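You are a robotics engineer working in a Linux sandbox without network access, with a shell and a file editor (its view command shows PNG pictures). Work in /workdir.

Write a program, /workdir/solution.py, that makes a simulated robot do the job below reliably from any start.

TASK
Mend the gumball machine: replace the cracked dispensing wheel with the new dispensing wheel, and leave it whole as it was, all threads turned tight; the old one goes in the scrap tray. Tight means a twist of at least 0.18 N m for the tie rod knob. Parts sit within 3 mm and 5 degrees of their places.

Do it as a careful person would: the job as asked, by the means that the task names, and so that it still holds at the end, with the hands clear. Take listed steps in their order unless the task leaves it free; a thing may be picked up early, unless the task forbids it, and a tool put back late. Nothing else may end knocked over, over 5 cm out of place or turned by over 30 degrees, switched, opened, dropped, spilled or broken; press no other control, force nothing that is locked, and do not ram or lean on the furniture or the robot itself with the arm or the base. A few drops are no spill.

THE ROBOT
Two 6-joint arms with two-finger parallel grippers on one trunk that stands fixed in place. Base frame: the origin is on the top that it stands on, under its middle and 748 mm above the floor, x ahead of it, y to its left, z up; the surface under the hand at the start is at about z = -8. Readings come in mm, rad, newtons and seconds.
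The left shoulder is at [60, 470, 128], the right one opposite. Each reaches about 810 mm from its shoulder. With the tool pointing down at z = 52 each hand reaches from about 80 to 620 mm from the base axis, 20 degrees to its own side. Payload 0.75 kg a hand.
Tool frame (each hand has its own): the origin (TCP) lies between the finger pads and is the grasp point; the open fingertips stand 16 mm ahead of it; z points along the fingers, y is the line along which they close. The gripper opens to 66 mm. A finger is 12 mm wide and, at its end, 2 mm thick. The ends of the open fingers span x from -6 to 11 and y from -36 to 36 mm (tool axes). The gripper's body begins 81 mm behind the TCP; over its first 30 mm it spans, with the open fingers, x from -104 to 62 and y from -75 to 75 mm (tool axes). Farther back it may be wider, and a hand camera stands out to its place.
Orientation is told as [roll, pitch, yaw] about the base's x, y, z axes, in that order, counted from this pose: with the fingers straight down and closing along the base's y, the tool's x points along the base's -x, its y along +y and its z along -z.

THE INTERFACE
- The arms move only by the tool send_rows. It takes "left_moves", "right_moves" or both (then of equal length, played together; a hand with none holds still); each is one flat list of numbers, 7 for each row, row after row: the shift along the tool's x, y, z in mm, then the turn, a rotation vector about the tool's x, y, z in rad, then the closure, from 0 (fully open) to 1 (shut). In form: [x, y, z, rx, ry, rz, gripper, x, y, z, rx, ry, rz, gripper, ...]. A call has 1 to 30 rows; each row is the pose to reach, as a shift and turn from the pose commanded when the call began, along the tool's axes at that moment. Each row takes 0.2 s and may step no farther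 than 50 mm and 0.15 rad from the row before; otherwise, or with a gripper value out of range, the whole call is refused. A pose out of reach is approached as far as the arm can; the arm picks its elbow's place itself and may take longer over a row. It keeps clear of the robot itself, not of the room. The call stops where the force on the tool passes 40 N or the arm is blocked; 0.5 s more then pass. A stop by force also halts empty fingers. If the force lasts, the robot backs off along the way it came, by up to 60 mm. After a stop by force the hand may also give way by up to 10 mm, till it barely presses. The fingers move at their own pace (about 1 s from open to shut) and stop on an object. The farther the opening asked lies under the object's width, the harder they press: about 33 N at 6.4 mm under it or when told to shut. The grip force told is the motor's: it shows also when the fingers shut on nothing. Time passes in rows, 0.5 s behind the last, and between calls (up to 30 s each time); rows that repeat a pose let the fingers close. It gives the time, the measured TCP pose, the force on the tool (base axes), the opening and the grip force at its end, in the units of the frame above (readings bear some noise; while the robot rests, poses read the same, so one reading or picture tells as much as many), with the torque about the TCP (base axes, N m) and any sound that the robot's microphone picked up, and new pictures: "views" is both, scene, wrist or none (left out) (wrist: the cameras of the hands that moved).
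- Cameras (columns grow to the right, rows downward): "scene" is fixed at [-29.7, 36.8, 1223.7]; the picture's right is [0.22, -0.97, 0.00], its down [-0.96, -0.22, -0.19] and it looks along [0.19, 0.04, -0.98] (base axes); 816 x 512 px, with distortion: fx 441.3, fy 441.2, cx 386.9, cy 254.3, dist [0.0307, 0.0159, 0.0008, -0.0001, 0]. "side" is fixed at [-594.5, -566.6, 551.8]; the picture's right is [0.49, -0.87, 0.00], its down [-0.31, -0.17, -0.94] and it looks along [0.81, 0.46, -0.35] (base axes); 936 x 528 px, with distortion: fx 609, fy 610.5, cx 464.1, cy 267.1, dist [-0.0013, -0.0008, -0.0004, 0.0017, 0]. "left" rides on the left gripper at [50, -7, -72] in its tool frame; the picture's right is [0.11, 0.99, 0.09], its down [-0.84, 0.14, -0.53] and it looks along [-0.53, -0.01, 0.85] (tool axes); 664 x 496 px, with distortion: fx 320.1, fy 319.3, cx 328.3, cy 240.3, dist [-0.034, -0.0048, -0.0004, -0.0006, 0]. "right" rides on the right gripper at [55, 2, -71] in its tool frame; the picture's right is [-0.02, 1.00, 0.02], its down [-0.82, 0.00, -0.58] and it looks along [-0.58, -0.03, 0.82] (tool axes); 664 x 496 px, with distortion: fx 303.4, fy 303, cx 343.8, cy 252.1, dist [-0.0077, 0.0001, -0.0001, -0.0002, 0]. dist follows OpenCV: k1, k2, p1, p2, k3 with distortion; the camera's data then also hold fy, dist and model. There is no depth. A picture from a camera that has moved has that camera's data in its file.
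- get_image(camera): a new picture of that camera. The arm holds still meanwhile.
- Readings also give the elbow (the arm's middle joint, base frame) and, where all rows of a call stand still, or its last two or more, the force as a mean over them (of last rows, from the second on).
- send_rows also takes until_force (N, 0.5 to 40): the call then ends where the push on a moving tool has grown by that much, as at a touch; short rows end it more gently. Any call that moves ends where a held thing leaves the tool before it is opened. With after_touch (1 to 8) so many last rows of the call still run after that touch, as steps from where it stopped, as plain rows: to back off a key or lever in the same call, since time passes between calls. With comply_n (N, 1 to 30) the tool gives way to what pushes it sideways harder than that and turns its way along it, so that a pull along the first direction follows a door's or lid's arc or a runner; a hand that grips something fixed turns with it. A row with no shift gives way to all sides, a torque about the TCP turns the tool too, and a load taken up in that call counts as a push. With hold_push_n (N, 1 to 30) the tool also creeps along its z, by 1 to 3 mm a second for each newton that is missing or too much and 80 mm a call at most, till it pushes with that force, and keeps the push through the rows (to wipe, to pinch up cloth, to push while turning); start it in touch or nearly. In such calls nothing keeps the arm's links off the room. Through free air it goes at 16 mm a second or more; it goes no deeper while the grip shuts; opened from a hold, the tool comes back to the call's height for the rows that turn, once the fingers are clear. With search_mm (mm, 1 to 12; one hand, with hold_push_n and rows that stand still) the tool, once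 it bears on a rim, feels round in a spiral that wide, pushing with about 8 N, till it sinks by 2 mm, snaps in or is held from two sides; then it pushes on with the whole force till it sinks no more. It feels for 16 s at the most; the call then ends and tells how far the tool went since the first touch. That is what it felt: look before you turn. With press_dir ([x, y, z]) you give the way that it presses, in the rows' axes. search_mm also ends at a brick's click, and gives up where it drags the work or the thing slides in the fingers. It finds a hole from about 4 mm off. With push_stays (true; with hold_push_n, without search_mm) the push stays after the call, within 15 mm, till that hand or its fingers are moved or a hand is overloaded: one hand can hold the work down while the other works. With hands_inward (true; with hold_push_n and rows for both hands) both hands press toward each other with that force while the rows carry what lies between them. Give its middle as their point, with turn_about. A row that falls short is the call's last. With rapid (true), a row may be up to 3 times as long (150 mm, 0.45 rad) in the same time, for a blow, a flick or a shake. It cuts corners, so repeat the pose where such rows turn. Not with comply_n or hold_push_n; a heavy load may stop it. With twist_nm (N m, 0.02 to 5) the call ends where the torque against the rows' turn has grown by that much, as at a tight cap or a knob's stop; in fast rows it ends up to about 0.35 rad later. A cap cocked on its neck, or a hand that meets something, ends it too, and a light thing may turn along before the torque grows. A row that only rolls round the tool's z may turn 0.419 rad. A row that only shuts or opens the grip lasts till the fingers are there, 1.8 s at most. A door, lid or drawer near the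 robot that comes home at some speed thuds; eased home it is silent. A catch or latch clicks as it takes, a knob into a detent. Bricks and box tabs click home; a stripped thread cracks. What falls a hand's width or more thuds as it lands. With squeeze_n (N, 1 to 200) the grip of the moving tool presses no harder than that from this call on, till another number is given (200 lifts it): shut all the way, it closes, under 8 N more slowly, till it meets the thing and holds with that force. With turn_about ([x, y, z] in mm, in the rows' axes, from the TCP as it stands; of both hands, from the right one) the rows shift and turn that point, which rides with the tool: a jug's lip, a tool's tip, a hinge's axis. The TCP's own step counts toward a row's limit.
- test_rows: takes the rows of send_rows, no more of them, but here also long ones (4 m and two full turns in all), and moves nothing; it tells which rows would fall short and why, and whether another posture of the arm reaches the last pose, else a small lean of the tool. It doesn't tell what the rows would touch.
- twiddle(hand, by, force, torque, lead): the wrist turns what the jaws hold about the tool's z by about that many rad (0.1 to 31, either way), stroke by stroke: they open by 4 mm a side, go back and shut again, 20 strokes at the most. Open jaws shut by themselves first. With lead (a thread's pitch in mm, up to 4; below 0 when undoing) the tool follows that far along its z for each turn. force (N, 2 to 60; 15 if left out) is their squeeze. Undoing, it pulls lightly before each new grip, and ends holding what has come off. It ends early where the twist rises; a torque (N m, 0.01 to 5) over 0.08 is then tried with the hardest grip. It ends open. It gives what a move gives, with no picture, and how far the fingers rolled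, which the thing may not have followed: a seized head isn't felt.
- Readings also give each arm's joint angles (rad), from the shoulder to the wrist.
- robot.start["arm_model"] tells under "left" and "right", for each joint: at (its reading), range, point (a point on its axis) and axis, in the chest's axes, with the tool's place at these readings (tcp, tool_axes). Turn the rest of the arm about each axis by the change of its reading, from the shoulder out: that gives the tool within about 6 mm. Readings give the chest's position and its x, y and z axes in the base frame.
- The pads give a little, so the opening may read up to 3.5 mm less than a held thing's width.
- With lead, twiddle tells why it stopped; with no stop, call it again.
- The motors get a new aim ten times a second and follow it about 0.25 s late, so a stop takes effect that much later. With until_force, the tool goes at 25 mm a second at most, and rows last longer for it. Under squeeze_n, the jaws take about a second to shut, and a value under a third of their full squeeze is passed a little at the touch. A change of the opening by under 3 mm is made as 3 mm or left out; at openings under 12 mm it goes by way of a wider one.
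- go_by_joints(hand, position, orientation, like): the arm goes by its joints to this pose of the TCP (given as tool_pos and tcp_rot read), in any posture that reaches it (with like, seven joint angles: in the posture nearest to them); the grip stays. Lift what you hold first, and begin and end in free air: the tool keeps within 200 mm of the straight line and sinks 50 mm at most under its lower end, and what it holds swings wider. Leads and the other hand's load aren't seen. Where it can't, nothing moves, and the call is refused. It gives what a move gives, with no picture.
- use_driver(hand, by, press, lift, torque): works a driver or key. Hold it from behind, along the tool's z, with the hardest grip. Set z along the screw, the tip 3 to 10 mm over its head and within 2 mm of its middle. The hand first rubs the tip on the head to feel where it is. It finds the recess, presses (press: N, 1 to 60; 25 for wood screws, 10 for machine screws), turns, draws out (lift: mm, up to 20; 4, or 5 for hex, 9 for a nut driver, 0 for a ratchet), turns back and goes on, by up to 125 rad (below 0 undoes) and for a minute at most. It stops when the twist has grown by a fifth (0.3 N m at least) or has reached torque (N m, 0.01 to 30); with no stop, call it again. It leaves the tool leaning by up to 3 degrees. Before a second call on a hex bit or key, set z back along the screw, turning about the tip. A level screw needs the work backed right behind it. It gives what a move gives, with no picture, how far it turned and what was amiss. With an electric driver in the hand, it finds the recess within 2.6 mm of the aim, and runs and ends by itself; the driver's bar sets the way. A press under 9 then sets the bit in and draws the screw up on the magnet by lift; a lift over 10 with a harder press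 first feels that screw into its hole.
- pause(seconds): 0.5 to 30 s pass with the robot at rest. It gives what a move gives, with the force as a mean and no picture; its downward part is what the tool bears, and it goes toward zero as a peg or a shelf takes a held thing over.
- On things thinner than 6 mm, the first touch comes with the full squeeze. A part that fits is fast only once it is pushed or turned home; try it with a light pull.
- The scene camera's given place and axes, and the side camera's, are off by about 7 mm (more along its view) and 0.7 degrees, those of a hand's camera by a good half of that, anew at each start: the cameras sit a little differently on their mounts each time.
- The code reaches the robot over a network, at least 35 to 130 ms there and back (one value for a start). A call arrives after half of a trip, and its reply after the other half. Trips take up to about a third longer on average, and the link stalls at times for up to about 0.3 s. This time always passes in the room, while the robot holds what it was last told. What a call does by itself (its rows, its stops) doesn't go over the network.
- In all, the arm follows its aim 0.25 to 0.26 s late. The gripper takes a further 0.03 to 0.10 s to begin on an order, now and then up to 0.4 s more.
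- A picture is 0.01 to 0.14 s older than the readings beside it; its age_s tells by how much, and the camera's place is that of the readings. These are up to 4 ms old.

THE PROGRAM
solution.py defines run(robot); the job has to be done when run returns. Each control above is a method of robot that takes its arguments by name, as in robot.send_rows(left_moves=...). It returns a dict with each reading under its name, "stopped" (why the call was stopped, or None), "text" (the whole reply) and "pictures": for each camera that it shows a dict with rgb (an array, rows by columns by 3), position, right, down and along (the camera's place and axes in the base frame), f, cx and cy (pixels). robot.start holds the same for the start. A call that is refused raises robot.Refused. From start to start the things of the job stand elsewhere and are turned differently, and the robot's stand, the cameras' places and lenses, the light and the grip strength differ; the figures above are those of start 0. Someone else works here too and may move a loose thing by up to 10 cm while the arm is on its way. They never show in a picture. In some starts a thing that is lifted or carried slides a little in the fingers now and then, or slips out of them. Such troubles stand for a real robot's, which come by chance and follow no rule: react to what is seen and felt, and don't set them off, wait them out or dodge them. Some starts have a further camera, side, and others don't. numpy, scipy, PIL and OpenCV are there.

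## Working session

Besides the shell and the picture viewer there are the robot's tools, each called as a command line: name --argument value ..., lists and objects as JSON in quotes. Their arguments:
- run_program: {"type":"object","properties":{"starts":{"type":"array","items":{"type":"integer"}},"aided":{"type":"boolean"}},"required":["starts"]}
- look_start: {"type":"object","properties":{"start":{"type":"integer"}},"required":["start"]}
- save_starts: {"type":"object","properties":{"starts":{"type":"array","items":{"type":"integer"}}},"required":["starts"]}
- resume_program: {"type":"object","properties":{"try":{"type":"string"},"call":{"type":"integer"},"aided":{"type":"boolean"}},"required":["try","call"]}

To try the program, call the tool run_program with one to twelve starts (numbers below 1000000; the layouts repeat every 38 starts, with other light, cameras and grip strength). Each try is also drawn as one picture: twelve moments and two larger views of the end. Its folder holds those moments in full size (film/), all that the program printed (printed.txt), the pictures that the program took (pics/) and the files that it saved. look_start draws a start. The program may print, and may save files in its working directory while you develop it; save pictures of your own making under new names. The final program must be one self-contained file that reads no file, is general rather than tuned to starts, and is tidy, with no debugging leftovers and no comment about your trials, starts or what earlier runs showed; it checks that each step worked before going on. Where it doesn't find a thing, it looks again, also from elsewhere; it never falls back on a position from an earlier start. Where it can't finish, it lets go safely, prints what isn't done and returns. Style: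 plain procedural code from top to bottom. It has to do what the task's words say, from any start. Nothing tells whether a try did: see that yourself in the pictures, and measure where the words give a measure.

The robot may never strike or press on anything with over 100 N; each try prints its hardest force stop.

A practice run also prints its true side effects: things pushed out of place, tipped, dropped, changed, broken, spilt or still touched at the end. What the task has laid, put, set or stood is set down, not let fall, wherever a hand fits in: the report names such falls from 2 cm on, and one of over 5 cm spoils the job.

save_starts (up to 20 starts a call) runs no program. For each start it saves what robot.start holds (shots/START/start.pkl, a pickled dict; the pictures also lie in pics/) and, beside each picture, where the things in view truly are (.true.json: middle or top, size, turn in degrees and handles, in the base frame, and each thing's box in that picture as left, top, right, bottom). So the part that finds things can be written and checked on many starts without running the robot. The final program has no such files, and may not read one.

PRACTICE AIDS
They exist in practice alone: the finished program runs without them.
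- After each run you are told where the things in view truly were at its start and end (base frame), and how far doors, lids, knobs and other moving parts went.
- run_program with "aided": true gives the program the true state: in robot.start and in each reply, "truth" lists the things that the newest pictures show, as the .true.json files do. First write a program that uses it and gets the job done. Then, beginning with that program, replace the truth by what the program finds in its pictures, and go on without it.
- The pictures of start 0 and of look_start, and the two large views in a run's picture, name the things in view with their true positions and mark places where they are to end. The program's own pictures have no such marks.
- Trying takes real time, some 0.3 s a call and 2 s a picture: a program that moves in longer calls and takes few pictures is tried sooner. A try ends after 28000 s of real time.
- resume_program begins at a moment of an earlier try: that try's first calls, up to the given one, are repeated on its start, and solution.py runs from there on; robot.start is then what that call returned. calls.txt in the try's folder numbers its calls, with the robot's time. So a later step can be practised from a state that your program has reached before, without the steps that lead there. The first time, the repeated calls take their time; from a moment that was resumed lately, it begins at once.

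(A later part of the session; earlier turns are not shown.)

```bash
cd /workdir && cat dev/a_geo.py dev/b_shapes.py dev/c_see.py
```

```text
import contextlib
import itertools

import cv2
import numpy as np
from scipy.spatial.transform import Rotation

HANDS = ("left", "right")
UP = np.array([0.0, 0.0, 1.0])
DOWNWARD = np.diag([-1.0, 1.0, -1.0])

# The robot, its newest readings, what the hands hold and which parts are stacked on the machine.
STATE = {}
# What is believed at present. Per hand: six joint offsets, then its camera's shift and turn.
# Per thing: its foot point (the rod's top), tilts about x and y, yaw, scale, and stretch along its x and z.
KNOWN = {}


class Stuck(Exception):
    """The job cannot go on."""


class Slipped(Exception):
    """The held part has left the fingers."""


# ---------------------------------------------------------------- geometry

def turn(vector):
    return cv2.Rodrigues(np.array(vector, float))[0]


def turn_vector(matrix):
    return Rotation.from_matrix(matrix).as_rotvec()


def frame(place, axes=np.eye(3)):
    pose = np.eye(4)
    pose[:3, :3], pose[:3, 3] = axes, place
    return pose


def shifted(pose, shift):
    return frame(pose[:3, 3] + shift, pose[:3, :3])


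def level(heading):
    return np.array([np.cos(heading), np.sin(heading), 0.0])


def apply(pose, points):
    return np.asarray(points) @ pose[:3, :3].T + pose[:3, 3]


def unpack(six):
    return frame(six[:3], turn([six[3], six[4], 0]) @ turn(six[5] * UP))


def pack(pose):
    axis = np.cross(UP, pose[:3, 2])
    tilt = axis * np.arctan2(np.linalg.norm(axis), pose[2, 2]) / max(np.linalg.norm(axis), 1e-9)
    rest = turn(-tilt) @ pose[:3, :3]
    return np.r_[pose[:3, 3], tilt[:2], np.arctan2(rest[1, 0], rest[0, 0])]


def wrap(angle, period=2 * np.pi):
    return (angle + period / 2) % period - period / 2


def forward(hand, joints, jacobian=False):
    """The tool's pose at six joint angles."""
    arm = STATE["arm"][hand]
    axes, shift, lines = np.eye(3), np.zeros(3), []
    for angle, point, axis in zip(joints - arm["at"], arm["point"], arm["axis"]):
        lines.append((axes @ axis, axes @ point + shift))
        step = turn(axis * angle)
        shift = shift + axes @ (point - step @ point)
        axes = axes @ step
    pose = frame(shift, axes) @ arm["tool"]
    if not jacobian:
        return pose
    axis, point = np.array(lines).transpose(1, 0, 2)
    return pose, np.c_[np.cross(axis, pose[:3, 3] - point), 300 * axis].T


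def inverse(hand, pose, joints):
    """Joint angles near the given ones for a tool pose, and by how much they miss it."""
    joints = np.array(joints, float)
    for _ in range(60):
        now, jacobian = forward(hand, joints, True)
        miss = np.r_[pose[:3, 3] - now[:3, 3], 300 * turn_vector(pose[:3, :3] @ now[:3, :3].T)]
        if np.abs(miss).max() < 0.01:
            break
        step = np.linalg.solve(jacobian.T @ jacobian + 4 * np.eye(6), jacobian.T @ miss)
        joints += step * min(1, 0.3 / np.abs(step).max())
    return joints, np.abs(miss).max()


def read_pose(hand):
    reading = STATE["reading"]
    axes = Rotation.from_euler("xyz", reading[hand + "_tcp_rot"]).as_matrix() @ DOWNWARD
    return frame(reading[hand + "_tool_pos"], axes)


def note(reading):
    """Keep a reply's readings, with joint angles refined from the finer pose readings."""
    STATE["reading"], STATE["joints"] = reading, {}
    for hand in HANDS:
        joints = np.delete(reading[hand + "_joint angles"], 2) * STATE["arm"][hand]["sense"]
        STATE["joints"][hand] = inverse(hand, read_pose(hand), joints)[0]
    return reading


def tool(hand, moment=STATE):
    """Where the tool truly is, by the present calibration."""
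    return forward(hand, moment["joints"][hand] + KNOWN[hand][:6])


def pose_of(name, moment=STATE):
    """Where a thing is, now or at the moment of a view; a held part rides with its hand."""
    pose = unpack(KNOWN[name])
    if name in moment["held"]:
        hand, undo_grasp = moment["held"][name]
        pose = tool(hand, moment) @ undo_grasp @ pose
    return pose


def load_arms(start):
    """Read the arms' models, counting the joints of the mirrored arm the same way round as the other's."""
    chest = frame(start["chest position"])
    STATE["arm"] = {}
    for hand in HANDS:
        model = start["arm_model"][hand]
        arm = {key: np.delete(model[key], 2, axis=0) for key in ("at", "range", "point", "axis")}
        arm["point"] = apply(chest, arm["point"])
        arm["sense"] = np.where([1, 0, 0, 1, 0, 1], np.sign(arm["axis"][0, 2]), 1)
        arm["at"] *= arm["sense"]
        arm["axis"] *= (arm["sense"] / np.linalg.norm(arm["axis"], axis=1))[:, None]
        axes = Rotation.from_matrix(np.transpose(model["tool_axes"])).as_matrix()
        arm["tool"] = chest @ frame(model["tcp"], axes)
        STATE["arm"][hand] = arm
        KNOWN[hand] = np.zeros(12)
    note(start)




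# ---------------------------------------------------------------- the things' shapes

def ring(radius, height, centre=(0, 0), sides=48):
    angles = np.arange(sides) * 2 * np.pi / sides
    return np.c_[centre[0] + radius * np.cos(angles), centre[1] + radius * np.sin(angles), np.full(sides, height)]


def lathe(*profile):
    """Stacked circles, each given as (radius, height)."""
    return np.concatenate([ring(*step) for step in profile])


def slab(*profile):
    """Stacked rounded rectangles, each given as (half length, half width, corner radius, height)."""
    quarter = ring(1, 0, sides=16)[:5]
    return np.concatenate([(quarter * corner + [long - corner, wide - corner, height]) * [sx, sy, 1]
                           for long, wide, corner, height in profile for sx in (1, -1) for sy in (1, -1)])


def band(radius, low, high):
    lower, upper = ring(radius, low), ring(radius, high)
    return [(np.array([lower[i], lower[i - 1], upper[i], upper[i - 1]]), 1) for i in range(len(lower))]


def finger_shape(gap, margin=0.0):
    """The fingers in the tool frame: their sharp front parts, then rough rear parts."""
    front = np.array([[9.18, 0, 15.74], [9.18, 1.61, 15.74], [-0.63, 0, 15.79], [-23.84, 6.29, -50],
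                      [17.3, 19.51, -25], [17.3, 0, -25]]) + [0, gap / 2 - 0.56, 0]
    rear = front[[4, 3, 3, 4, 3]] + [[0.3, 0, 1], [0, -0.3, 1], [-5, -2, -35], [14, 70, -10], [0, 90, -25]]
    if margin:
        front = np.concatenate([front + margin * np.array(way) for way in ([1, 1, 1], [1, -1, 1], [-1, -1, 1])])
    return [(piece * [1, side, 1], mark) for piece, mark in ((front, 1), (rear, -1)) for side in (1, -1)]


# A shape lists convex pieces from back to front, in mm at scale 1, each with a mark. Edges show where
# the marks differ; the ground has the mark 0, and a piece with -1 only hides what is behind it.
BODY = [(slab((72.5, 72.5, 33, 0), (73.2, 73.2, 33, 12.7), (61.8, 61.8, 18.6, 17)), 1),
        (slab((61.8, 61.8, 18.6, 17), (59.9, 59.9, 26.7, 92)), 1),
        (lathe((60.3, 92), (60.3, 106.7), (57.4, 112.2)), 1)]
BULB = lathe((50, 0), (51.5, 22), (63, 43), (65, 61), (61, 81), (50, 96), (36, 103))
COVERED_BODY = BODY + [(lathe((58.5, 112), (58.5, 120)), -1), (BULB + 109 * UP, -1)]
LID = [(lathe((34.7, 0), (34.7, 8)), 1), (lathe((35.35, 8), (35.35, 11.6), (34.1, 13)), 1),
       (lathe((19.1, 13), (19.1, 26), (17.4, 27.8)), 1)]
ROD_LENGTH = 154
KNOB = [(lathe((10, -21), (10, -16.5)), -1), (lathe((15.5, -16.5), (15.5, -0.6), (15.1, 0)), 2), (ring(15.1, 0), 3)]
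WHEEL = [(lathe((41.4, 0), (41.4, 11.5)), 0), (ring(41.4, 11.5), 2),
         *[(ring(11.2, 11.5, centre[1::-1], 24), 1) for centre in ring(27.4, 0, sides=3)],
         (lathe((15.5, 11.5), (15.5, 30)), -1), (ring(13, 30), 2), (ring(8.26, 29.9), 1)]
SHAPES = {
    "whole machine": COVERED_BODY + [(lathe((38, 208), (39.5, 218), (39.5, 236), (23, 250)), 0),
                                     (lathe((31.5, 210.5), (31.5, 216)), 1), (lathe((32.6, 216), (32.6, 220)), -1),
                                     *[(points + 219.7 * UP, 1) for points, _ in LID],
                                     (lathe((16.5, 247), (16.5, 270)), -1)],
    "machine": COVERED_BODY,
    "open machine": BODY + [(ring(57.1, 114.2), 0), (ring(51, 113.7), 1),
                            (lathe((45, 100), (45, 112), (20, 132)), -1)],
    "old wheel": WHEEL,
    "new wheel": WHEEL,
    "globe": [(BULB, 0)] + band(31.35, 101.7, 107.35),
    "lid": LID,
    "seated lid": [(lathe((32.5, -11), (32.5, 0)), -1)] + LID,
    "rod": [(lathe((1, -ROD_LENGTH), (3.1, 4 - ROD_LENGTH), (3.1, -20)), 1)] + KNOB,
    "seated rod": KNOB,
    "stand": [(slab((26.7, 26.7, 0.5, 0), (26.7, 26.7, 0.5, 53.5)), 1), (slab((26.7, 26.7, 0.5, 53.5)), 2),
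              (slab((3.9, 3.9, 0.1, 53.5)), 0)],
    "tray": [(slab((72, 58, 8, 0), (74, 60, 8, 35)), 1)],
}


def shape_of(name, view):
    if name == "fingers":
        return finger_shape(view["gap"])
    if name == "machine" and "globe" not in view["stack"]:
        return SHAPES["open machine"]
    return SHAPES["seated " + name if name in ("lid", "rod") and name in view["stack"] else name]


# ---------------------------------------------------------------- fitting shapes to pictures

def redness(rgb):
    red, green = rgb[..., :1], rgb[..., 1:2]
    return np.clip((red - green) / (red + green + 15) / 0.35, 0, 1)


def warmth(rgb):
    red, blue = rgb[..., :1], rgb[..., 2:]
    return (red - blue) / (red + blue + 15) / 0.25


def darkness(rgb):
    return -np.log(rgb.sum(-1, keepdims=True) + 30)


def contrast(rgb):
    """A tone of three channels, whose edges count whichever way they go."""
    return np.log(rgb + 10)


def tone_of(name):
    if name.endswith("machine") or name in ("lid", "globe"):
        return redness
    return {"fingers": darkness, "tray": warmth}.get(name, contrast)


def make_view(hand, picture):
    """A hand camera's undistorted picture with the state that belongs to it."""
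    lens = np.array([[picture["f"], 0, picture["cx"]],
                     [0, picture.get("fy", picture["f"]), picture["cy"]], [0, 0, 1]])
    rgb = np.ascontiguousarray(picture["rgb"], np.float32)
    maps = cv2.initUndistortRectifyMap(lens, np.array(picture.get("dist", np.zeros(5)), float), None, lens,
                                       rgb.shape[1::-1], cv2.CV_32FC1)
    axes = Rotation.from_matrix(np.transpose([picture["right"], picture["down"], picture["along"]])).as_matrix()
    STATE["mount"].setdefault(hand, np.linalg.inv(read_pose(hand)) @ frame(picture["position"], axes))
    return {"hand": hand, "lens": lens, "rgb": cv2.remap(rgb, *maps, cv2.INTER_LINEAR, None, cv2.BORDER_REPLICATE),
            "gap": STATE["reading"][hand + "_finger_gap"], "joints": STATE["joints"],
            "held": dict(STATE["held"]), "stack": list(STATE["stack"]), "slopes": {}}


def shoot(hand):
    return make_view(hand, STATE["robot"].get_image(camera=hand)["pictures"][hand])


def camera_pose(view):
    fix, mount = KNOWN[view["hand"]], STATE["mount"][view["hand"]]
    return tool(view["hand"], view) @ frame(mount[:3, 3] + fix[6:9], turn(fix[9:]) @ mount[:3, :3])


def scaled_pose(name, moment=STATE):
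    scale, long, tall = KNOWN[name][6:]
    return pose_of(name, moment) @ np.diag([scale * long, scale, scale * tall, 1])


def to_camera(view, name):
    """From the coordinates of a thing's shape to the camera's."""
    pose = tool(view["hand"], view) if name == "fingers" else scaled_pose(name, view)
    return np.linalg.inv(camera_pose(view)) @ pose


def project(view, points):
    flat = points[..., :2] / np.maximum(points[..., 2:], 3.0)
    return flat * view["lens"].diagonal()[:2] + view["lens"][:2, 2]


def sample(image, pixels, how=cv2.INTER_LINEAR, border=cv2.BORDER_REPLICATE):
    return cv2.remap(image, pixels.astype(np.float32), None, how, borderMode=border)


def outline(view, name, spacing):
    """The points of a thing's visible edges, and the picture directions in which the mark falls there."""
    height, width = view["rgb"].shape[:2]
    pieces, pose = shape_of(name, view), to_camera(view, name)
    layers = [(apply(pose, points), mark) for points, mark in pieces]
    above = view["stack"][view["stack"].index(name):] if name in view["stack"] else []
    for cover in {*above, *view["held"], "fingers"} - {name}:
        shape, pose = finger_shape(view["gap"], 1.5) if cover == "fingers" else SHAPES[cover], to_camera(view, cover)
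        layers += [(apply(pose, points), -1) for points, _ in shape]
    owner, hulls = np.zeros((height, width), np.uint8), []
    for index, (points, _) in enumerate(layers):
        pixels = np.clip(project(view, points), -4000, 4000)
        hull = cv2.convexHull(pixels.astype(np.float32), returnPoints=False)[:, 0]
        cv2.fillConvexPoly(owner, np.round(pixels[hull] * 8).astype(np.int32), index + 1, shift=3)
        hulls.append((pixels, hull))
    marks = np.array([0] + [mark for _, mark in layers])
    spots, normals = [], []
    for index, ((points, mark), (pixels, hull)) in enumerate(zip(pieces, hulls)):
        after = np.roll(hull, -1)
        side = pixels[after] - pixels[hull]
        length = np.linalg.norm(side, axis=1) + 1e-6
        along = np.arange(0, 0.999 * length.sum(), spacing)
        k = np.searchsorted(np.cumsum(length), along)
        share = (1 - (np.cumsum(length)[k] - along) / length[k])[:, None]
        at = pixels[hull[k]] + share * side[k]
        out = side[k, ::-1] * [1, -1] / length[k, None]
        inside, outside, beyond = sample(owner, at + np.multiply.outer([-1.2, 1.8, 3.5], out), cv2.INTER_NEAREST)
        keep = (inside == index + 1) & (marks[outside] == marks[beyond]) & (marks[outside] != mark)
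        keep &= (np.minimum(marks[outside], mark) >= 0) & (at > 8).all(1) & (at < [width - 9, height - 9]).all(1)
        depth = np.maximum(layers[index][0][:, 2:], 3.0)
        share = share * depth[hull[k]] / (share * depth[hull[k]] + (1 - share) * depth[after[k]])
        spots.append((points[hull[k]] * (1 - share) + points[after[k]] * share)[keep])
        normals.append((out * np.sign(mark - marks[outside])[:, None])[keep])
    return np.concatenate(spots), np.concatenate(normals)


def best_shift(view, tone, pixels, normals, span):
    """The shift in the picture that lays an outline best on the edges."""
    step = max(1.0, span / 14)
    if (tone, span) not in view["slopes"]:
        smooth = np.atleast_3d(cv2.GaussianBlur(tone(view["rgb"]), (0, 0), step))
        slopes = np.stack(np.gradient(smooth, axis=(1, 0)), -1) * np.float32(step)
        steepest = (slopes ** 2).sum(3).argmax(2)
        slope = np.take_along_axis(slopes, steepest[..., None, None], 2)[:, :, 0]
        view["slopes"] = {(tone, span): slope / (np.linalg.norm(slope, axis=2, keepdims=True) + 0.05)}
    steps = np.arange(-span, span + 0.1, step)
    shifts = np.stack(np.meshgrid(steps, steps), -1).reshape(-1, 2)
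    falls = -(sample(view["slopes"][tone, span], pixels + shifts[:, None]) * normals).sum(2)
    score = (np.abs(falls) if tone is contrast else falls).mean(1)
    return shifts[np.argmax(score * (1 - 0.1 * (shifts ** 2).sum(1) / span ** 2))]


def find_edges(view, tone, pixels, normals, reach):
    """Along each normal, where the tone falls most steeply, and whether that is a real edge."""
    steps = np.arange(-reach - 3, reach + 3.1, 0.5)
    line = pixels[:, None] + steps[:, None] * normals[:, None]
    across = (normals[:, ::-1] * [1, -1])[:, None]
    rgb = np.mean([sample(view["rgb"], line + k * across) for k in (-1.3, 0, 1.3)], axis=0)
    tones = tone(rgb)
    fall = (tones[:, :-6] - tones[:, 6:])[:, 3:-3]
    fall = np.linalg.norm(fall, axis=2) if tone is contrast else fall[..., 0]
    best = np.argmax(fall * (1 - 0.4 * (steps[6:-6] / reach) ** 2), axis=1)
    rows, near = np.arange(len(best))[:, None], best[:, None] + np.arange(2, 11)
    change = rgb[rows, near - 1] - rgb[rows, near + 1]
    weight = np.maximum((change * change.sum(1, keepdims=True)).sum(2), 0) ** 2 + 1e-9
    offset = (weight * steps[near]).sum(1) / weight.sum(1)
    return pixels + offset[:, None] * normals, fall[rows[:, 0], best] > 0.1


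def match(view, name, reach, span=0):
    """A sight: points of a thing's outline, paired with the edges that the picture shows near them."""
    spots, normals = outline(view, name, 2.0 if name == "rod" else 4.0)
    pairs = np.zeros((0, 7))
    if len(spots):
        pixels = project(view, apply(to_camera(view, name), spots))
        if span:
            pixels += best_shift(view, tone_of(name), pixels, normals, span)
        edges, good = find_edges(view, tone_of(name), pixels, normals, reach)
        pairs = np.c_[spots, normals, edges][good]
    return {"view": view, "name": name, "pairs": pairs, "count": len(spots)}


def misfit(sight):
    view, pairs = sight["view"], sight["pairs"]
    pixels = project(view, apply(to_camera(view, sight["name"]), pairs[:, :3]))
    return ((pixels - pairs[:, 5:]) * pairs[:, 3:5]).sum(1)


def agreement(sight):
    """The share of the expected outline that lies on edges."""
    return np.sum(np.abs(misfit(sight)) < 1.4) / max(sight["count"], 30)


def adjust(sights, priors, tolerance):
    """Robust least squares on the beliefs named in priors, each given as (mean, spread)."""
    free = [(key, i) for key, (_, spread) in priors.items() for i in np.flatnonzero(spread)]
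    mean, spread = (np.array([priors[key][k][i] for key, i in free], float) for k in (0, 1))
    for _ in range(3):
        normal = np.eye(len(free))
        pull = (np.array([KNOWN[key][i] for key, i in free]) - mean) / spread
        for sight in sights:
            view, name, error = sight["view"], sight["name"], misfit(sight)
            slopes = np.zeros((len(error), len(free) + 3))
            for column, (key, i) in enumerate(free):
                if key in (name, view["hand"]):
                    KNOWN[key][i] += 1e-3 * spread[column]
                    slopes[:, column] = (misfit(sight) - error) * 1e3
                    KNOWN[key][i] -= 1e-3 * spread[column]
            if name != "fingers":
                # The joints' play shifts each picture's camera a little on its own.
                points, normals = apply(to_camera(view, name), sight["pairs"][:, :3]), sight["pairs"][:, 3:5]
                for k, nudge in enumerate(0.5 * np.eye(3)):
                    slopes[:, k - 3] = ((project(view, points + nudge) - project(view, points)) * normals).sum(1)
            weight = 1 / (1 + (error / tolerance) ** 2) ** 2 / np.clip(tolerance, 1.5, 3) ** 2
            full, side = slopes.T @ (slopes * weight[:, None]), slopes.T @ (error * weight)
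            play = full[:-3, -3:] @ np.linalg.inv(full[-3:, -3:] + np.eye(3))
            normal += full[:-3, :-3] - play @ full[-3:, :-3]
            pull += side[:-3] - play @ side[-3:]
        for (key, i), step in zip(free, np.linalg.solve(normal, -pull) * spread):
            KNOWN[key][i] += step


def fit(targets, priors, span=0, reaches=(10, 6, 3, 3)):
    """Fit beliefs to (view, thing) targets from coarse to fine; returns the last sights."""
    for reach in reaches:
        sights = [match(view, name, reach, span) for view, name in targets]
        if span:
            adjust(sights, priors, 2 * span)
        adjust(sights, priors, reach / 2.5)
        span = 0
    return sights


def locate(name, views, spread, span=14, least=0.5, reaches=(8, 5, 3, 3)):
    """Refine a thing's pose near where it is believed. Returns the best sight, or None if it is not there."""
    before = KNOWN[name].copy()
    sight = max(fit([(view, name) for view in views], {name: (before, spread)}, span, reaches), key=agreement)
    sight["agreement"], sight["pose"] = agreement(sight), KNOWN[name].copy()
    if sight["agreement"] >= least:
        return sight
    KNOWN[name] = before
    return None
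```

```bash
cd /workdir && cat dev/d_move.py
```

```text
# ---------------------------------------------------------------- moving the arms

# Corners of the gripper's body, its two cameras and the wrist, then the fingertips, in the tool frame.
GRIPPER = np.array([[x, side * y, z] for side in (1, -1) for x, y, z in (
    (-104, 25, -81), (-65, 25, -81), (-25, 75, -81), (30, 75, -81), (0, 55, -45), (68, 20, -58), (40, 40, -130),
    (40, 40, -180), (30, 40, -230), (10, 35, 16))], float)
# Upright cylinders (x, y, radius, top) round the robot's own mast and the arms' bases.
FIXTURES = [(0, 0, 56, 75), (0, 0, 40, 135), (-20, 0, 36, 230), (-55, 0, 36, 330), (-90, 0, 36, 430),
            (60, 470, 100, 170), (60, -470, 100, 170)]
# Upright cylinders (radius, top) round each thing at scale 1.
BULK = {"machine": [(90, 100), (62, 132)], "globe": [(64, 90), (48, 104), (32, 121)], "lid": [(36, 28)],
        "rod": [(16, 0)], "old wheel": [(42, 32)], "new wheel": [(42, 32)], "stand": [(38, 54)], "tray": [(85, 36)]}


def other(hand):
    return HANDS[1 - HANDS.index(hand)]


def held_by(hand):
    return [name for name, (holder, _) in STATE["held"].items() if holder == hand]


def shoulder(hand):
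    return STATE["arm"][hand]["point"][1]


def polar(hand, place):
    """Bearing and level distance of a place from the shoulder."""
    x, y = place[:2] - shoulder(hand)[:2]
    return np.arctan2(y, x), np.hypot(x, y)


def nearer_hand(name):
    return min(HANDS, key=lambda hand: polar(hand, KNOWN[name])[1])


def hand_axes(heading, lean, spin=0.0):
    """The tool pointing down, then leaning toward a heading; its camera looks that way from behind."""
    return turn(heading * UP) @ turn([0, -lean, 0]) @ DOWNWARD @ turn(spin * UP)


def rolled_over(pose):
    """Whether a leaning hand is rolled half round, with its camera on top."""
    return pose[2, 0] > 0.5


def spin_of(hand, pose):
    return -np.sign(shoulder(hand)[1]) * np.pi * rolled_over(pose)


def heading_of(pose):
    x, y = pose[:2, 2] if rolled_over(pose) else -pose[:2, 0]
    return np.arctan2(y, x)


def clearance(points):
    """How far the points stay from the robot's fixtures and from all known things that are not held."""
    posts = np.array(FIXTURES + [(*KNOWN[name][:2], radius * KNOWN[name][6], KNOWN[name][2] + top * KNOWN[name][6])
                                 for name in BULK if name in KNOWN and name not in STATE["held"]
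                                 for radius, top in BULK[name]])
    aside = np.linalg.norm(points[:, None, :2] - posts[:, :2], axis=2) - posts[:, 2]
    return np.maximum(aside, points[:, 2:] - posts[:, 3]).min()


def ease(hand, pose):
    """Roughly by how many mm a pose keeps off the arm's limits and off obstacles, less a toll for twisting."""
    bearing = polar(hand, pose[:3, 3])[0]
    twist = wrap(heading_of(pose) - bearing)
    wrist = pose[:3, 3] - 200 * pose[:3, 2] - shoulder(hand)
    room = min(30, 595 - np.linalg.norm(wrist), (np.hypot(*wrist[:2]) - 30) / 2,
               clearance(apply(pose, GRIPPER[GRIPPER[:, 2] < 0])))
    if abs(twist) > 1.9 or room < -30:
        return -100.0
    joints, miss = inverse(hand, pose, [bearing, 0, 1.6, 0, 1.2, spin_of(hand, pose) - twist])
    limits = STATE["arm"][hand]["range"]
    angle = min((joints - limits[:, 0]).min(), (limits[:, 1] - joints).min(), joints[4] - 0.05, 1.8 - abs(joints[3]))
    return min(room, 120 * (angle - 0.05)) - 8 * abs(twist) - 10 * miss


def send(hand, rows, **options):
    """Send rows of shifts and turns with the present grip; notices when a held part is gone."""
    moves = [float(value) for row in rows for value in (*row, STATE["grip"][hand])]
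    reply = note(STATE["robot"].send_rows(**{hand + "_moves": moves}, **options))
    for name, (holder, _) in list(STATE["held"].items()):
        if reply[holder + "_finger_gap"] < STATE["width"] - 6:
            let_go_of(name)
            raise Slipped(name)
    return reply


def let_go_of(name):
    KNOWN[name][:6] = pack(pose_of(name))
    del STATE["held"][name]


def set_gap(hand, gap):
    STATE["grip"][hand] = max(0.0, 1 - gap / 66)
    return send(hand, np.zeros((1, 6)))[hand + "_finger_gap"]


def roll(hand, angle, advance=0.0, step=0.4, **options):
    count = int(abs(angle) / step) + 1
    return send(hand, np.outer(np.arange(1, count + 1) / count, [0, 0, advance, 0, 0, angle]), **options)


def plan(hand, poses, step):
    """The joint angles on straight lines from pose to pose, or None if the arm cannot follow them."""
    path, start, joints = [], tool(hand), STATE["joints"][hand] + KNOWN[hand][:6]
    least, most = STATE["arm"][hand]["range"].T
    for pose in poses:
        shift, swing = pose[:3, 3] - start[:3, 3], turn_vector(pose[:3, :3] @ start[:3, :3].T)
        count = int(max(np.linalg.norm(shift) / step, np.linalg.norm(swing) / 0.1)) + 1
        for share in np.arange(1, count + 1) / count:
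            between = frame(start[:3, 3] + share * shift, turn(share * swing) @ start[:3, :3])
            joints, miss = inverse(hand, between, joints)
            path.append(joints - KNOWN[hand][:6])
            if miss > 5 or (path[-1] < least).any() or (path[-1] > most).any():
                return None
        start = pose
    return path


def as_row(change):
    return [*change[:3, 3], *turn_vector(change[:3, :3])]


def move(hand, *poses, step=36.0):
    """Go from pose to pose and tell whether nothing stopped it. Each joint is led by its friction's dead band."""
    path = plan(hand, poses, step)
    if not path:
        raise Stuck("a place is out of the %s arm's reach" % hand)
    dead_band = np.array([4.5, np.clip(polar(hand, poses[-1][:3, 3])[1] / 55, 3, 9), 8.5, 2.3, 2.5, 5]) / 1000
    for first in range(0, len(path), 30):
        at, lead, rows = STATE["joints"][hand], STATE["lead"][hand], []
        undo = np.linalg.inv(forward(hand, at + lead))
        for joints in path[first:first + 30]:
            moving = np.abs(joints - at) > 0.0012
            lead, at = np.where(moving, np.sign(joints - at) * dead_band, lead), np.where(moving, joints, at)
            rows.append(as_row(undo @ forward(hand, at + lead)))
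        STATE["lead"][hand] = np.zeros(6)
        if send(hand, rows)["stopped"] or np.linalg.norm((read_pose(hand) - forward(hand, at))[:3, 3]) > 15:
            return False
        STATE["lead"][hand] = np.clip(at + lead - STATE["joints"][hand], -dead_band, dead_band)
    return True


def relax(hand, rise=0.0):
    """Take back the joints' lead and a downward push, so that the arm strains no way."""
    at, lead = STATE["joints"][hand], STATE["lead"][hand]
    if rise or lead.any():
        STATE["lead"][hand] = np.zeros(6)
        send(hand, [as_row(np.linalg.inv(forward(hand, at + lead)) @ shifted(forward(hand, at), rise * UP))])


def settle(hand, pose, within=0.8, step=8.0, point=np.zeros(3)):
    """Repeat a move till a point that rides with the tool has truly arrived."""
    for _ in range(6):
        miss = apply(tool(hand), point) - apply(pose, point)
        if np.hypot(*miss[:2]) < within and abs(miss[2]) < 2.2:
            return
        move(hand, pose, step=step)


def arc(hand, start, goal, height, inward, ramp):
    """Poses on a swing round the shoulder: up to a height over a ramp's length, and drawn inward halfway."""
    (bearing, radius), (last_bearing, last_radius) = polar(hand, start[:3, 3]), polar(hand, goal[:3, 3])
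    swing = last_bearing - bearing + wrap(heading_of(goal) - last_bearing) - wrap(heading_of(start) - bearing)
    spin = spin_of(hand, goal) - spin_of(hand, start)
    nod = turn_vector((turn(swing * UP) @ start[:3, :3]).T @ goal[:3, :3] @ turn(-spin * UP))
    length = np.linalg.norm(goal[:2, 3] - start[:2, 3]) + 30 * (abs(swing) + abs(spin))
    poses = []
    for share in np.linspace(0, 1, int(length / 30) + 2):
        out = radius + share * (last_radius - radius) - inward * np.sin(share * np.pi)
        place = shoulder(hand) + out * level(bearing + share * (last_bearing - bearing))
        place[2] = start[2, 3] + share * (goal[2, 3] - start[2, 3])
        place[2] += max(height - place[2], 0) * (min(min(share, 1 - share) * length / ramp, 1) if ramp else 1)
        axes = turn(share * swing * UP) @ start[:3, :3] @ turn(share * nod) @ turn(share * spin * UP)
        poses.append(frame(place, axes))
    return poses


def travel(hand, goal):
    """Go up as far as needed, across, and down to a pose, with the hand and its load clear of everything."""
    start = tool(hand)
    points = np.concatenate([GRIPPER] + [apply(np.linalg.inv(start) @ scaled_pose(name), SHAPES[name][0][0][::4])
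                                         for name in held_by(hand)])
    low, high = sorted([start[2, 3], goal[2, 3]])
    routes = []
    for height in [*np.arange(low, high, 40), high, *np.arange(high + 20, max(high + 30, 300), 20)]:
        for inward, ramp in ((0, 0), (60, 0), (0, 100)):
            poses = arc(hand, start, goal, height, inward, ramp)
            room = clearance(np.concatenate([apply(pose, points) for pose in poses]))
            stretch = max(np.linalg.norm(apply(pose, -200 * UP) - shoulder(hand)) for pose in poses)
            routes.append((min(room, 25, 2 * (600 - stretch)) - 0.03 * (height + inward + ramp), room, poses))
    for _, room, poses in sorted(routes, key=lambda route: -route[0]):
        if room > 0 and plan(hand, poses + [goal], 36):
            if move(hand, *poses, goal):
                return
            break
    raise Stuck("the %s arm finds no free way" % hand)


def overlook(hand, bearing, radius=175.0):
    """Hold the hand high above everything, looking over the table; an empty hand opens to see more."""
    place = shoulder(hand) * [1, 1, 0] + radius * level(bearing) + 330 * UP
    if np.linalg.norm(tool(hand)[:3, 3] - place) > 10:
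        STATE["grip"][hand] = float(bool(held_by(hand)))
        travel(hand, frame(place, hand_axes(bearing, 0.12)))


def rest(hand):
    overlook(hand, polar(hand, KNOWN.get("machine", tool(hand)[:3, 3]))[0])


def lower(hand, goal, mouths):
    """Step down to a pose, slowly at the heights where a part may catch, till something bears it.

    Returns how far above the pose that was. Inside an opening the hand lets itself be guided sideways."""
    small = 1.2 + polar(hand, goal[:3, 3])[1] / 150
    height, free, owed = tool(hand)[2, 3] - goal[2, 3], [], 0.0
    while height > -15 and owed < 6 * small:
        room = min(height - mouth - 5 for mouth in (*mouths, 0) if height > mouth - 8 or mouth == 0)
        step = small if owed > small else np.clip(room, small, 30)
        went = move(hand, shifted(goal, (height - step) * UP), step=4.0)
        off, force = (tool(hand) - goal)[:3, 3], STATE["reading"][hand + "_ft_force"][2]
        short, height = step - (height - off[2]), off[2]
        stalled, load = short > step / 2, force - min(free[-3:], default=2)
        owed = owed * stalled + max(short, 0)
        if not went or load > 12 or (stalled and load > (4 if height < 2.5 else 9)):
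            break
        if not stalled:
            free.append(max(force, 0))
        if height < max(mouths, default=0) - 5:
            goal = shifted(goal, off * [0.4, 0.4, 0])
    relax(hand, min(owed, 30) * went)
    return height
```

```bash
cd /workdir && cat dev/e_find.py
```

```text
# ---------------------------------------------------------------- finding things

CELL = 4.0
GRID = np.stack(np.meshgrid(np.arange(-200, 640, CELL), np.arange(-600, 600, CELL)), -1)
# Per thing: the height and radius at which it shows from above, the turn after which it looks the same,
# and how freely a fit may change its pose.
LOOKS = {"whole machine": (50, 70, np.pi / 2, [40, 40, 15, 0.06, 0.06, 0.5, 0.05]),
         "machine": (50, 70, np.pi / 2, [20, 20, 1, 0, 0, 0.3]),
         "old wheel": (12, 42, 2 * np.pi / 3, [20, 20, 1.5, 0, 0, 0.5]),
         "new wheel": (12, 42, 2 * np.pi / 3, [20, 20, 1.5, 0, 0, 0.5]),
         "globe": (104, 36, 0.1, [20, 20, 1.5]),
         "lid": (12, 36, 0.1, [20, 20, 1.5]),
         "stand": (35, 32, np.pi / 2, [20, 20, 0.5, 0, 0, 0.5, 0.1, 0, 0.08]),
         "tray": (25, 70, np.pi, [20, 20, 0.5, 0, 0, 0.5, 0.08, 0.08, 0.1])}
# How far a hand's joint offsets and its camera's shift and turn are expected to be off.
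ARM_SPREAD = [0.02, 0.01, 0.01, 0.04, 0.03, 0.05, 3.5, 3, 3.5, 0.004, 0.004, 0.004]


def plan_view(view, height):
    """The picture as seen from above on the grid at a height, black where it shows nothing."""
    points = apply(np.linalg.inv(camera_pose(view)), np.dstack([GRID, np.full(GRID.shape[:2], height)]))
    return sample(cv2.blur(view["rgb"], (3, 3)), project(view, points), border=cv2.BORDER_CONSTANT)


def unlike_table(plan):
    """From 0 to 1, how much warmer than the blue table top each cell is, and which cells are bright enough to tell."""
    blue = plan[..., 2] - plan[..., 0]
    table = np.median(plan[blue >= np.percentile(blue[plan.sum(2) > 0], 80)], axis=0)
    warmer = (warmth(plan) - warmth(table))[..., 0] / max(-warmth(table)[0], 0.2)
    return np.clip(2 * warmer - 0.6, 0, 1), plan.max(2) > 0.5 * table.max()


def candidates(name, view):
    """The likeliest places for a thing: islands of its size that stand out from the table."""
    height, radius = np.array(LOOKS[name][:2]) * KNOWN[name][6]
    plan = plan_view(view, KNOWN[name][2] + height)
    marked = redness(plan)[..., 0] if tone_of(name) is redness else np.multiply(*unlike_table(plan))
    steps = np.arange(-25, 26) * CELL
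    distance = np.hypot(*np.meshgrid(steps, steps))
    inner, outer = distance < radius, (distance > radius + 6) & (distance < radius + 28)
    score = cv2.filter2D(marked, -1, inner / inner.sum() - outer / outer.sum())
    score[np.linalg.norm(GRID - shoulder(view["hand"])[:2], axis=2) > 660] = 0
    for _ in range(4):
        place = GRID[np.unravel_index(score.argmax(), score.shape)]
        if score.max() > 0.03:
            yield place
        score[np.linalg.norm(GRID - place, axis=2) < 1.3 * radius] = 0


def recognize(name, view, places=None):
    """Try a thing at likely places in a picture, turned every way. Returns the best sight or None."""
    before, sights = KNOWN[name], []
    period, spread = LOOKS[name][2:]
    for place in places or list(candidates(name, view)):
        for extra in np.arange(0, period, 0.4):
            KNOWN[name] = np.r_[place, before[2], 0, 0, before[5] + wrap(extra, period), before[6:]]
            sight = locate(name, [view], spread, 20, 0.6, (12, 8, 5, 3))
            if sight and np.abs(sight["pose"][6:] / before[6:] - 1).max() < 0.25:
                sights.append(sight)
    best = max(sights, key=lambda sight: sight["agreement"] - 0.02 * abs(sight["pose"][5] - before[5]), default=None)
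    KNOWN[name] = best["pose"].copy() if best else before
    return best


def search(name, hands):
    """Sweep the table with the hands' cameras till a thing shows; an empty hand makes sure by an aimed look."""
    guess = KNOWN.pop(name)
    for radius, bearings in ((175, [1.3]), (175, [1.75, 0.85]), (290, [0.4, 0.85, 1.3, 1.75])):
        for hand in hands:
            for bearing in bearings:
                overlook(hand, -np.sign(shoulder(hand)[1]) * bearing, radius)
                KNOWN[name] = guess
                sight = recognize(name, shoot(hand))
                if sight and not held_by(hand):
                    toward, distance = polar(hand, KNOWN[name])
                    overlook(hand, toward, np.clip(distance - (260 if "machine" in name else 120), 175, 380))
                    sight = locate(name, [shoot(hand)], LOOKS[name][3], 20)
                if sight and sight["agreement"] > 0.7:
                    return sight
                del KNOWN[name]
    raise Stuck("the %s is nowhere to be seen" % name)


def search_table(name, hands, scale):
    yaw = KNOWN[name][5] if name in KNOWN else 0.0
    KNOWN[name] = np.array([0, 0, STATE["table"], 0, 0, yaw, scale, 1, 1])
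    return search(name, hands)


def look_at(hand, target, distance, twist=0.0, lean=0.0, spin=0.0):
    """Picture a target just above the fingertips, about as asked. Returns a list of that view, or an empty one."""
    for farther, flatter in ((1, 0), (1.15, 0), (1, 0.2), (0.87, 0), (1.3, 0), (1.3, 0.2), (1, -0.25), (1.5, 0)):
        axes = hand_axes(polar(hand, target)[0] + twist, lean + flatter, spin)
        pose = frame(target - axes @ apply(STATE["mount"][hand], farther * distance * np.array([0, -0.2, 0.98])), axes)
        if ease(hand, pose) > 0 and clearance(apply(pose, GRIPPER)) > 30:
            STATE["grip"][hand] = 0.0
            travel(hand, pose)
            return [shoot(hand)]
    return []


def calibrate():
    """Find the machine, and use it and the fingers as patterns to learn the joints' and cameras' errors."""
    name = "whole machine"
    priors = {hand: (np.zeros(12), ARM_SPREAD) for hand in HANDS}
    priors[name] = (np.array([0, 0, 0, 0, 0, 0, 0.93, 1, 1]), [1000, 1000, 10, 0, 0, 10, 0.06])
    KNOWN[name], sights = priors[name][0].copy(), []

    def learn(sight):
        sights.append(sight)
        KNOWN[name][3:5] = 0
        for tolerance in (200, 3):
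            adjust(sights, priors, tolerance)

    for hand in HANDS:
        overlook(hand, -np.sign(shoulder(hand)[1]) * 1.3)
        sights += fit([(shoot(hand), "fingers")], {hand: priors[hand]}, 30, (20, 10, 5, 3))
    for hand in HANDS:
        learn(search(name, [hand]))
    for hand in HANDS:
        KNOWN["machine"], seen = KNOWN[name].copy(), 0
        stack_up(["old wheel", "globe", "lid", "rod"])
        middle = apply(scaled_pose(name), 125 * UP)
        for angles in ((0, 0.3, 0), (0.5, 0.35, 0.6), (0.6, 0.75, 0), (0, 0.85, 0), (-0.6, 0.6, 0), (-0.5, 0.35, -0.6)):
            for view in look_at(hand, middle, 260, *np.multiply(angles, [-1, 1, -1] if hand == "right" else 1)):
                sight = locate(name, [view], [15, 15, 10, 0.03, 0.03, 0.05, 0.02], 28)
                if sight:
                    learn(sight)
                    seen += 1
        rest(hand)
        if seen < 2:
            raise Stuck("the %s hand cannot see the machine well enough" % hand)
    fit([(sight["view"], sight["name"]) for sight in sights], priors, 0, (4, 3))
    KNOWN["machine"], STATE["table"] = KNOWN[name].copy(), KNOWN[name][2]
    stack_up(STATE["stack"])


def sight_machine(hand):
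    """Look at the machine from near by with the working hand, and learn how the resting one errs from afar."""
    rest(other(hand))
    watched = watch_machine(other(hand))
    before, covered = KNOWN["machine"].copy(), "globe" in STATE["stack"]
    for twist in (0, 0.3, -0.3):
        views = look_at(hand, apply(scaled_pose("machine"), 85 * UP), 190 + 70 * covered, twist, 0.3 + 0.3 * covered)
        if views and locate("machine", views, LOOKS["machine"][3], 20):
            error = (KNOWN["machine"] - before)[:2]
            if watched and np.linalg.norm(error) < 8:
                STATE["squint"][other(hand)] += error
            return carry_stack(before)
    raise Stuck("the machine cannot be made out")


def watch_machine(hand, doubt=0.0):
    """Follow the machine with a resting hand's camera, unless it has shifted by less than the doubt."""
    before, view = KNOWN["machine"].copy(), shoot(hand)
    sight = locate("machine", [view], [20, 20, 0, 0, 0, 0.3], least=0.6) or recognize("machine", view)
    KNOWN["machine"][:2] += STATE["squint"][hand]
    if not sight or np.linalg.norm(KNOWN["machine"][:2] - before[:2]) < doubt:
        KNOWN["machine"] = before
    carry_stack(before)
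    return sight


def carry_stack(before):
    """Move the beliefs about the stacked parts along with the one about the machine."""
    change = pose_of("machine") @ np.linalg.inv(unpack(before))
    for name in STATE["stack"]:
        KNOWN[name][:6] = pack(change @ unpack(KNOWN[name]))


def inspect(hand, name, distance, twists):
    """Look closely at a thing on the table; if it has gone, search for it first."""
    for _ in range(3):
        middle = KNOWN[name][:3] + LOOKS[name][0] * UP
        views = [view for twist in twists for view in look_at(hand, middle, distance, twist)]
        if views and locate(name, views, LOOKS[name][3], 28, 0.6):
            return
        search_table(name, [hand], KNOWN[name][6])
    raise Stuck("the %s cannot be made out" % name)


def find_free_spot(hand, name):
    """A bare and roomy piece of table near the machine where the hand can set a part down."""
    radius = BULK[name][0][0] * KNOWN[name][6] + 35
    spots = []
    for place in GRID[::5, ::5].reshape(-1, 2):
        spot = np.r_[place, STATE["table"]]
        room = clearance(spot[None] - 200 * UP) - radius if 270 < polar(hand, spot)[1] < 480 else 0
        if room > 0:
            spots.append((np.linalg.norm(spot - KNOWN["machine"][:3]) - 4 * min(room, 50), spot))
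    bare, looked = np.zeros(GRID.shape[:2], bool), []
    for _, spot in sorted(spots, key=lambda entry: entry[0]):
        bearing = polar(hand, spot)[0]
        pose = grasp_pose(name, frame(spot), bearing)
        if min(ease(hand, pose), ease(hand, way_off(pose)[1])) < 12:
            continue
        if all(abs(bearing - done) > 0.15 for done in looked):
            overlook(hand, bearing, 260)
            warm, bright = unlike_table(plan_view(shoot(hand), STATE["table"]))
            bare |= bright & (warm < 0.5)
            looked.append(bearing)
        if bare[np.linalg.norm(GRID - spot[:2], axis=2) < radius].mean() > 0.985:
            return spot
    raise Stuck("there is no free spot for the %s" % name)
```

```bash
cd /workdir && sed -n 1,330p dev/f_job.py
```

```text
# ---------------------------------------------------------------- handling the parts

# Per part, in mm at scale 1: the ledge that the fingertips stay above, the width between them,
# and the tool's lean in rad. The rod is taken with the hand rolled over, so that the camera sees its tip.
GRASPS = {"old wheel": (12, 30, 0.3), "new wheel": (12, 30, 0.3), "globe": (103, 62, 0.45), "lid": (13, 37.5, 0.45),
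          "rod": (-21, 30, 1.1)}
# Per part: its height in the machine (the rod's before it is screwed in), and how far above that it
# enters each opening on its way.
SEATS = {"old wheel": (93, [38, 13]), "new wheel": (93, [38, 13]), "globe": (108.5, [10]), "lid": (220.3, [8]),
         "rod": (277, [125.5, 11])}
# Where to try next when a part catches on a rim: along and across the hand's heading.
PECKS = [(0, 0), (0, 0), (-1, 0), (1, 0), (0, 1), (0, -1), (-2, 0), (2, 0), (1, 1), (-1, -1), (-1, 1), (1, -1),
         (0, 2), (0, -2)]
ANY_YAW = np.arange(36) * np.pi / 18


def seat_of(name):
    return apply(scaled_pose("machine"), SEATS[name][0] * UP)


def stack_up(names):
    STATE["stack"] = names
    for name in names:
        KNOWN[name] = np.r_[seat_of(name), KNOWN["machine"][3:]]


def grasp_pose(name, part, heading, steeper=0.0):
    ledge, _, lean = GRASPS[name]
    axes = hand_axes(heading, lean - steeper, np.pi * (name == "rod"))
    return frame(apply(part, (ledge * KNOWN[name][6] + 10.5) * UP) - axes @ [4, 0, 10], axes)


def backed(pose, back, up):
    return shifted(pose, up * UP - back * level(heading_of(pose)))


def way_off(pose):
    """A near and a far pose by which the hand leaves a grasp: backward if it leans, else straight up."""
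    back = np.clip(pose[:3, 2] @ level(heading_of(pose)) / 0.29, 0, 1)
    return backed(pose, 17 * back, 20 - 14 * back), backed(pose, 35 * back, 45 - 10 * back)


def seat_yaws(name):
    """The yaws at which a part sits in the machine as it did before; any will do for the rod."""
    count = {"new wheel": 3, "rod": 36}.get(name, 1)
    return KNOWN["machine"][5] + STATE["phase"] * (count == 3) + np.arange(count) * 2 * np.pi / count


def choose_approach(hand, name):
    """The heading and steepness at which a part is easiest to take and, if it goes in, to seat."""
    def merit(approach):
        heading, steeper = approach
        pose = grasp_pose(name, pose_of(name), heading, steeper)
        here = min(ease(hand, near) for near in (pose, way_off(pose)[1], shifted(pose, way_out(name) * UP)))
        if name in STATE["stack"] or name in ("rod", "old wheel") or here < -15:
            return 10 * min(here + 15, 0) + here - 50 * steeper
        above = frame(seat_of(name) + 50 * UP)
        there = max(-30, *(ease(hand, grasp_pose(name, above, heading + yaw - KNOWN[name][5], steeper))
                           for yaw in seat_yaws(name)))
        return min(here, there) + 0.2 * max(here, there) - 50 * steeper

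    headings = polar(hand, KNOWN[name])[0] + np.arange(-12, 13) * 0.15
    return max(itertools.product(headings, [0] if name == "rod" else [0, 0.25, 0.5]), key=merit)


def check_part(hand, name):
    """From just behind a free part, see whether it is there and refine its pose."""
    view = shoot(hand)
    if name != "rod":
        return recognize(name, view, [KNOWN[name][:2]])
    if name not in STATE["stack"]:
        return locate(name, [view], [4, 4, 3, 0.04, 0.04], 20, 0.35)
    sight = locate("lid", [view], [5, 5, 1], 20, 0.35)
    KNOWN[name][:2] = KNOWN["lid"][:2]
    return sight and locate(name, [view], [0.5, 0.5, 5], 20, 0.35)


def take(hand, name):
    """Grip a part, wherever it has got to."""
    width = GRASPS[name][1] * KNOWN[name][6]
    for _ in range(6):
        approach, before = choose_approach(hand, name), KNOWN[name].copy()
        STATE["grip"][hand] = max(0.0, 1 - (width + 22) / 66)
        travel(hand, way_off(grasp_pose(name, pose_of(name), *approach))[1])
        if not check_part(hand, name):
            find_again(hand, name)
            continue
        change = np.abs(KNOWN[name] - before)
        if change[:2].max() > 12 or (change[5] > 0.25 and name not in STATE["stack"]):
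            continue
        pose = grasp_pose(name, pose_of(name), *approach)
        settle(hand, way_off(pose)[0], 2.0)
        settle(hand, pose, 1.1, 5.0)
        STATE["width"] = set_gap(hand, 0)
        if abs(STATE["width"] - width) < 3:
            STATE["held"][name] = hand, np.linalg.inv(tool(hand))
            STATE["origin"] = KNOWN[name].copy(), way_out(name)
            return
        set_gap(hand, width + 22)
        move(hand, *way_off(pose), step=10)
    raise Stuck("the %s cannot be gripped" % name)


def find_again(hand, name):
    """Look for a part that is not where it was believed: on the machine, then on the table."""
    sight_machine(hand)
    if name in STATE["stack"]:
        return
    if name == "rod":
        raise Stuck("the tie rod is out of its stand")
    search_table(name, [hand], KNOWN[name][6])


def foot_of(name):
    return apply(scaled_pose(name), -ROD_LENGTH * (name == "rod") * UP)


def way_out(name):
    """How far a part must rise to be clear of what it sits in."""
    if name in STATE["stack"]:
        return SEATS[name][1][0] * KNOWN[name][6] + 15
    return (stand_top() - foot_of(name))[2] + 15 if name == "rod" else 15


def lift(hand, name):
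    rise = way_out(name)
    if name in STATE["stack"]:
        STATE["stack"].remove(name)
    if not move(hand, shifted(tool(hand), rise * UP), step=7):
        raise Stuck("the %s does not come free" % name)


def check_grip(hand, name):
    """Measure how a part lies in the fingers. Returns the view."""
    view = shoot(hand)
    locate(name, [view], [6, 6, 4, 0.06, 0.06, 0.1 * name.endswith("wheel")], 20, 0.35, (12, 8, 5, 3, 3))
    return view


def stand_top():
    return apply(scaled_pose("stand"), 53.5 * UP)


def stand_seat():
    """Where the rod's top is when the rod stands in its stand."""
    return apply(scaled_pose("stand"), 9.5 * UP) + ROD_LENGTH * KNOWN["rod"][6] * UP


def carrying_pose(hand, name, place, yaw):
    """The tool's pose that brings the held part upright to a place."""
    return frame(place, turn(yaw * UP)) @ np.linalg.inv(pose_of(name)) @ tool(hand)


def choose_yaw(hand, name, place, yaws, rise):
    """The greatest ease with which the held part can be lowered to a place, and the yaw for it."""
    return max((min(ease(hand, carrying_pose(hand, name, place + up * UP, yaw)) for up in (0, rise + 15)), yaw)
               for yaw in yaws)


def put(hand, name, target, yaws, mouths=(), slack=2.5, follow=None):
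    """Carry the held part over target(), feel it down till it bears, and let go once it is home.

    follow(view) brings the target up to date. The rod hovers beside its hole, so that both show clearly."""
    top = max(mouths, default=0)
    yaw = choose_yaw(hand, name, target(), yaws, top)[1]
    for peck in PECKS:
        for _ in range(3):
            hover = carrying_pose(hand, name, target() + (top + 15) * UP, yaw)
            travel(hand, backed(hover, 13 * (name == "rod"), 0))
            view = check_grip(hand, name)
            if follow:
                follow(view)
            pose = carrying_pose(hand, name, target(), yaw)
            if np.linalg.norm((pose - hover)[:2, 3]) < 12:
                break
            yaw = choose_yaw(hand, name, target(), yaws, top)[1]
        pose = shifted(pose, 1.8 * turn(heading_of(pose) * UP)[:, :2] @ peck)
        foot = apply(np.linalg.inv(tool(hand)), foot_of(name))
        settle(hand, shifted(pose, (top + 7) * UP), 0.8 if mouths else 3.0, 5.0, foot)
        if lower(hand, pose, mouths) < slack:
            let_go_of(name)
            return withdraw(hand)
        move(hand, shifted(pose, (top + 12) * UP), step=7)
    raise Stuck("the %s does not go into its place" % name)


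def withdraw(hand):
    set_gap(hand, STATE["width"] + 22)
    move(hand, *way_off(tool(hand)), step=8)


def transfer(hand, name, deliver, *details):
    """Take a part and deliver it, anew if it slips out or does not end up right."""
    for _ in range(5):
        try:
            take(hand, name)
            lift(hand, name)
            if deliver(hand, name, *details):
                return
        except Slipped:
            print("The %s slipped out of the fingers." % name)
            recover(hand, name)
    raise Stuck("the %s does not stay where it belongs" % name)


def recover(hand, name):
    """Back away from a part that slipped, and work out where it has come to lie."""
    withdraw(hand)
    place = np.r_[foot_of(name)[:2], STATE["table"]]
    if np.linalg.norm(place - KNOWN["machine"][:3]) < 30:
        STATE["stack"].append(name)
        place = seat_of(name)
    elif name == "rod":
        place = stand_seat()
    KNOWN[name][:5] = *place, 0, 0


def into_stand(hand, name):
    def follow(view):
        locate("stand", [view], [6, 6, 1, 0, 0, 0.02], 14, 0.4)

    depth = 44 * KNOWN["stand"][6]
    put(hand, name, stand_seat, ANY_YAW, [depth], depth - 18, follow)
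    return check_part(hand, name)


def onto_table(hand, name, spot):
    put(hand, name, lambda: spot, ANY_YAW, slack=8)
    return check_part(hand, name)


def into_tray(hand, name):
    def follow(view):
        if not locate("tray", [view], LOOKS["tray"][3], 20):
            search_table("tray", [hand], KNOWN["tray"][6])

    put(hand, name, lambda: KNOWN["tray"][:3] + 4 * UP, ANY_YAW, [35], 8, follow)
    check_part(hand, name)
    inspect(hand, "tray", 260, [0])
    inside = np.abs(apply(np.linalg.inv(scaled_pose("tray")), KNOWN[name][:3]))
    return (inside < [45, 30, 12]).all()


def into_machine(hand, name):
    def follow(view):
        watch_machine(other(hand), 4)
        if name == "rod":
            locate("lid", [view], [5, 5, 1], 14, 0.3)

    def target():
        below = KNOWN["globe"] if name == "lid" else KNOWN["lid"] if name == "rod" else KNOWN["machine"]
        return np.r_[below[:2], seat_of(name)[2]]

    mouths = [mouth * KNOWN[name][6] for mouth in SEATS[name][1]]
    if name != "rod" and choose_yaw(hand, name, target(), seat_yaws(name), mouths[0])[0] < -12:
        # Held as it is, the part cannot be seated; it is taken anew from a better place.
        onto_table(hand, name, find_free_spot(hand, name))
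        return False
    put(hand, name, target, seat_yaws(name), mouths, 3.5, follow)
    STATE["stack"].append(name)
    if name == "rod":
        return True
    seen = locate(name, [shoot(hand)], [5, 5, 3, 0.05, 0.05, 0.2 * (name == "new wheel")], 20)
    off = KNOWN[name][:3] - target()
    turned = np.abs(wrap(KNOWN[name][5] - seat_yaws(name))).min()
    return seen and np.abs(off).max() < 4.5 and np.hypot(*KNOWN[name][3:5]) < 0.05 and turned < 0.06


# ---------------------------------------------------------------- the tie rod's thread

STROKE = 4.4
LEAD = 1.25 / (2 * np.pi)


def knob_pose(hand, out, spin):
    """The tool upright round the knob, which stands out by so many mm."""
    place = apply(scaled_pose("machine"), 248 * UP) + (20 + out) * UP
    return frame(place, hand_axes(polar(hand, place)[0], 0, spin))


def reach_knob(hand, out):
    sight_machine(hand)
    pose = knob_pose(hand, out, 0)
    STATE["grip"][hand] = 0.25
    travel(hand, backed(pose, 55, 12))
    settle(hand, pose, 2.0)


def grip_knob(hand, out, spin):
    """Roll the open hand to a spin, centre it on the machine's axis and shut it on the knob."""
    width = GRASPS["rod"][1] * KNOWN["rod"][6]
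    for _ in range(4):
        roll(hand, spin - STATE["joints"][hand][5] - KNOWN[hand][5])
        watch_machine(other(hand))
        pose = knob_pose(hand, out, spin)
        if np.linalg.norm((pose - tool(hand))[:2, 3]) < 15:
            settle(hand, pose, 1.5)
            relax(hand)
            if abs(set_gap(hand, 0) - width) < 3:
                return
            release_knob(hand)
        leave_knob(hand)
        reach_knob(hand, out)
    raise Stuck("the knob cannot be gripped")


def release_knob(hand):
    set_gap(hand, GRASPS["rod"][1] * KNOWN["rod"][6] + 16)


def leave_knob(hand):
    roll(hand, -STATE["joints"][hand][5])
    move(hand, backed(tool(hand), 55, 10), step=15)


def rod_is_free(hand):
    """Pull lightly on the knob and see whether the lid stays behind."""
    def lid_below_tool():
        before = KNOWN["lid"].copy()
        seen = locate("lid", [shoot(hand)], [2, 2, 8], 20, 0.3)
        depth, KNOWN["lid"] = tool(hand)[2, 3] - KNOWN["lid"][2], before
        return depth if seen else np.nan

    pose, first = tool(hand), lid_below_tool()
    move(hand, shifted(pose, 8 * UP), step=3)
    gained = lid_below_tool() - first
    move(hand, pose, step=3)
    return gained > 3
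```

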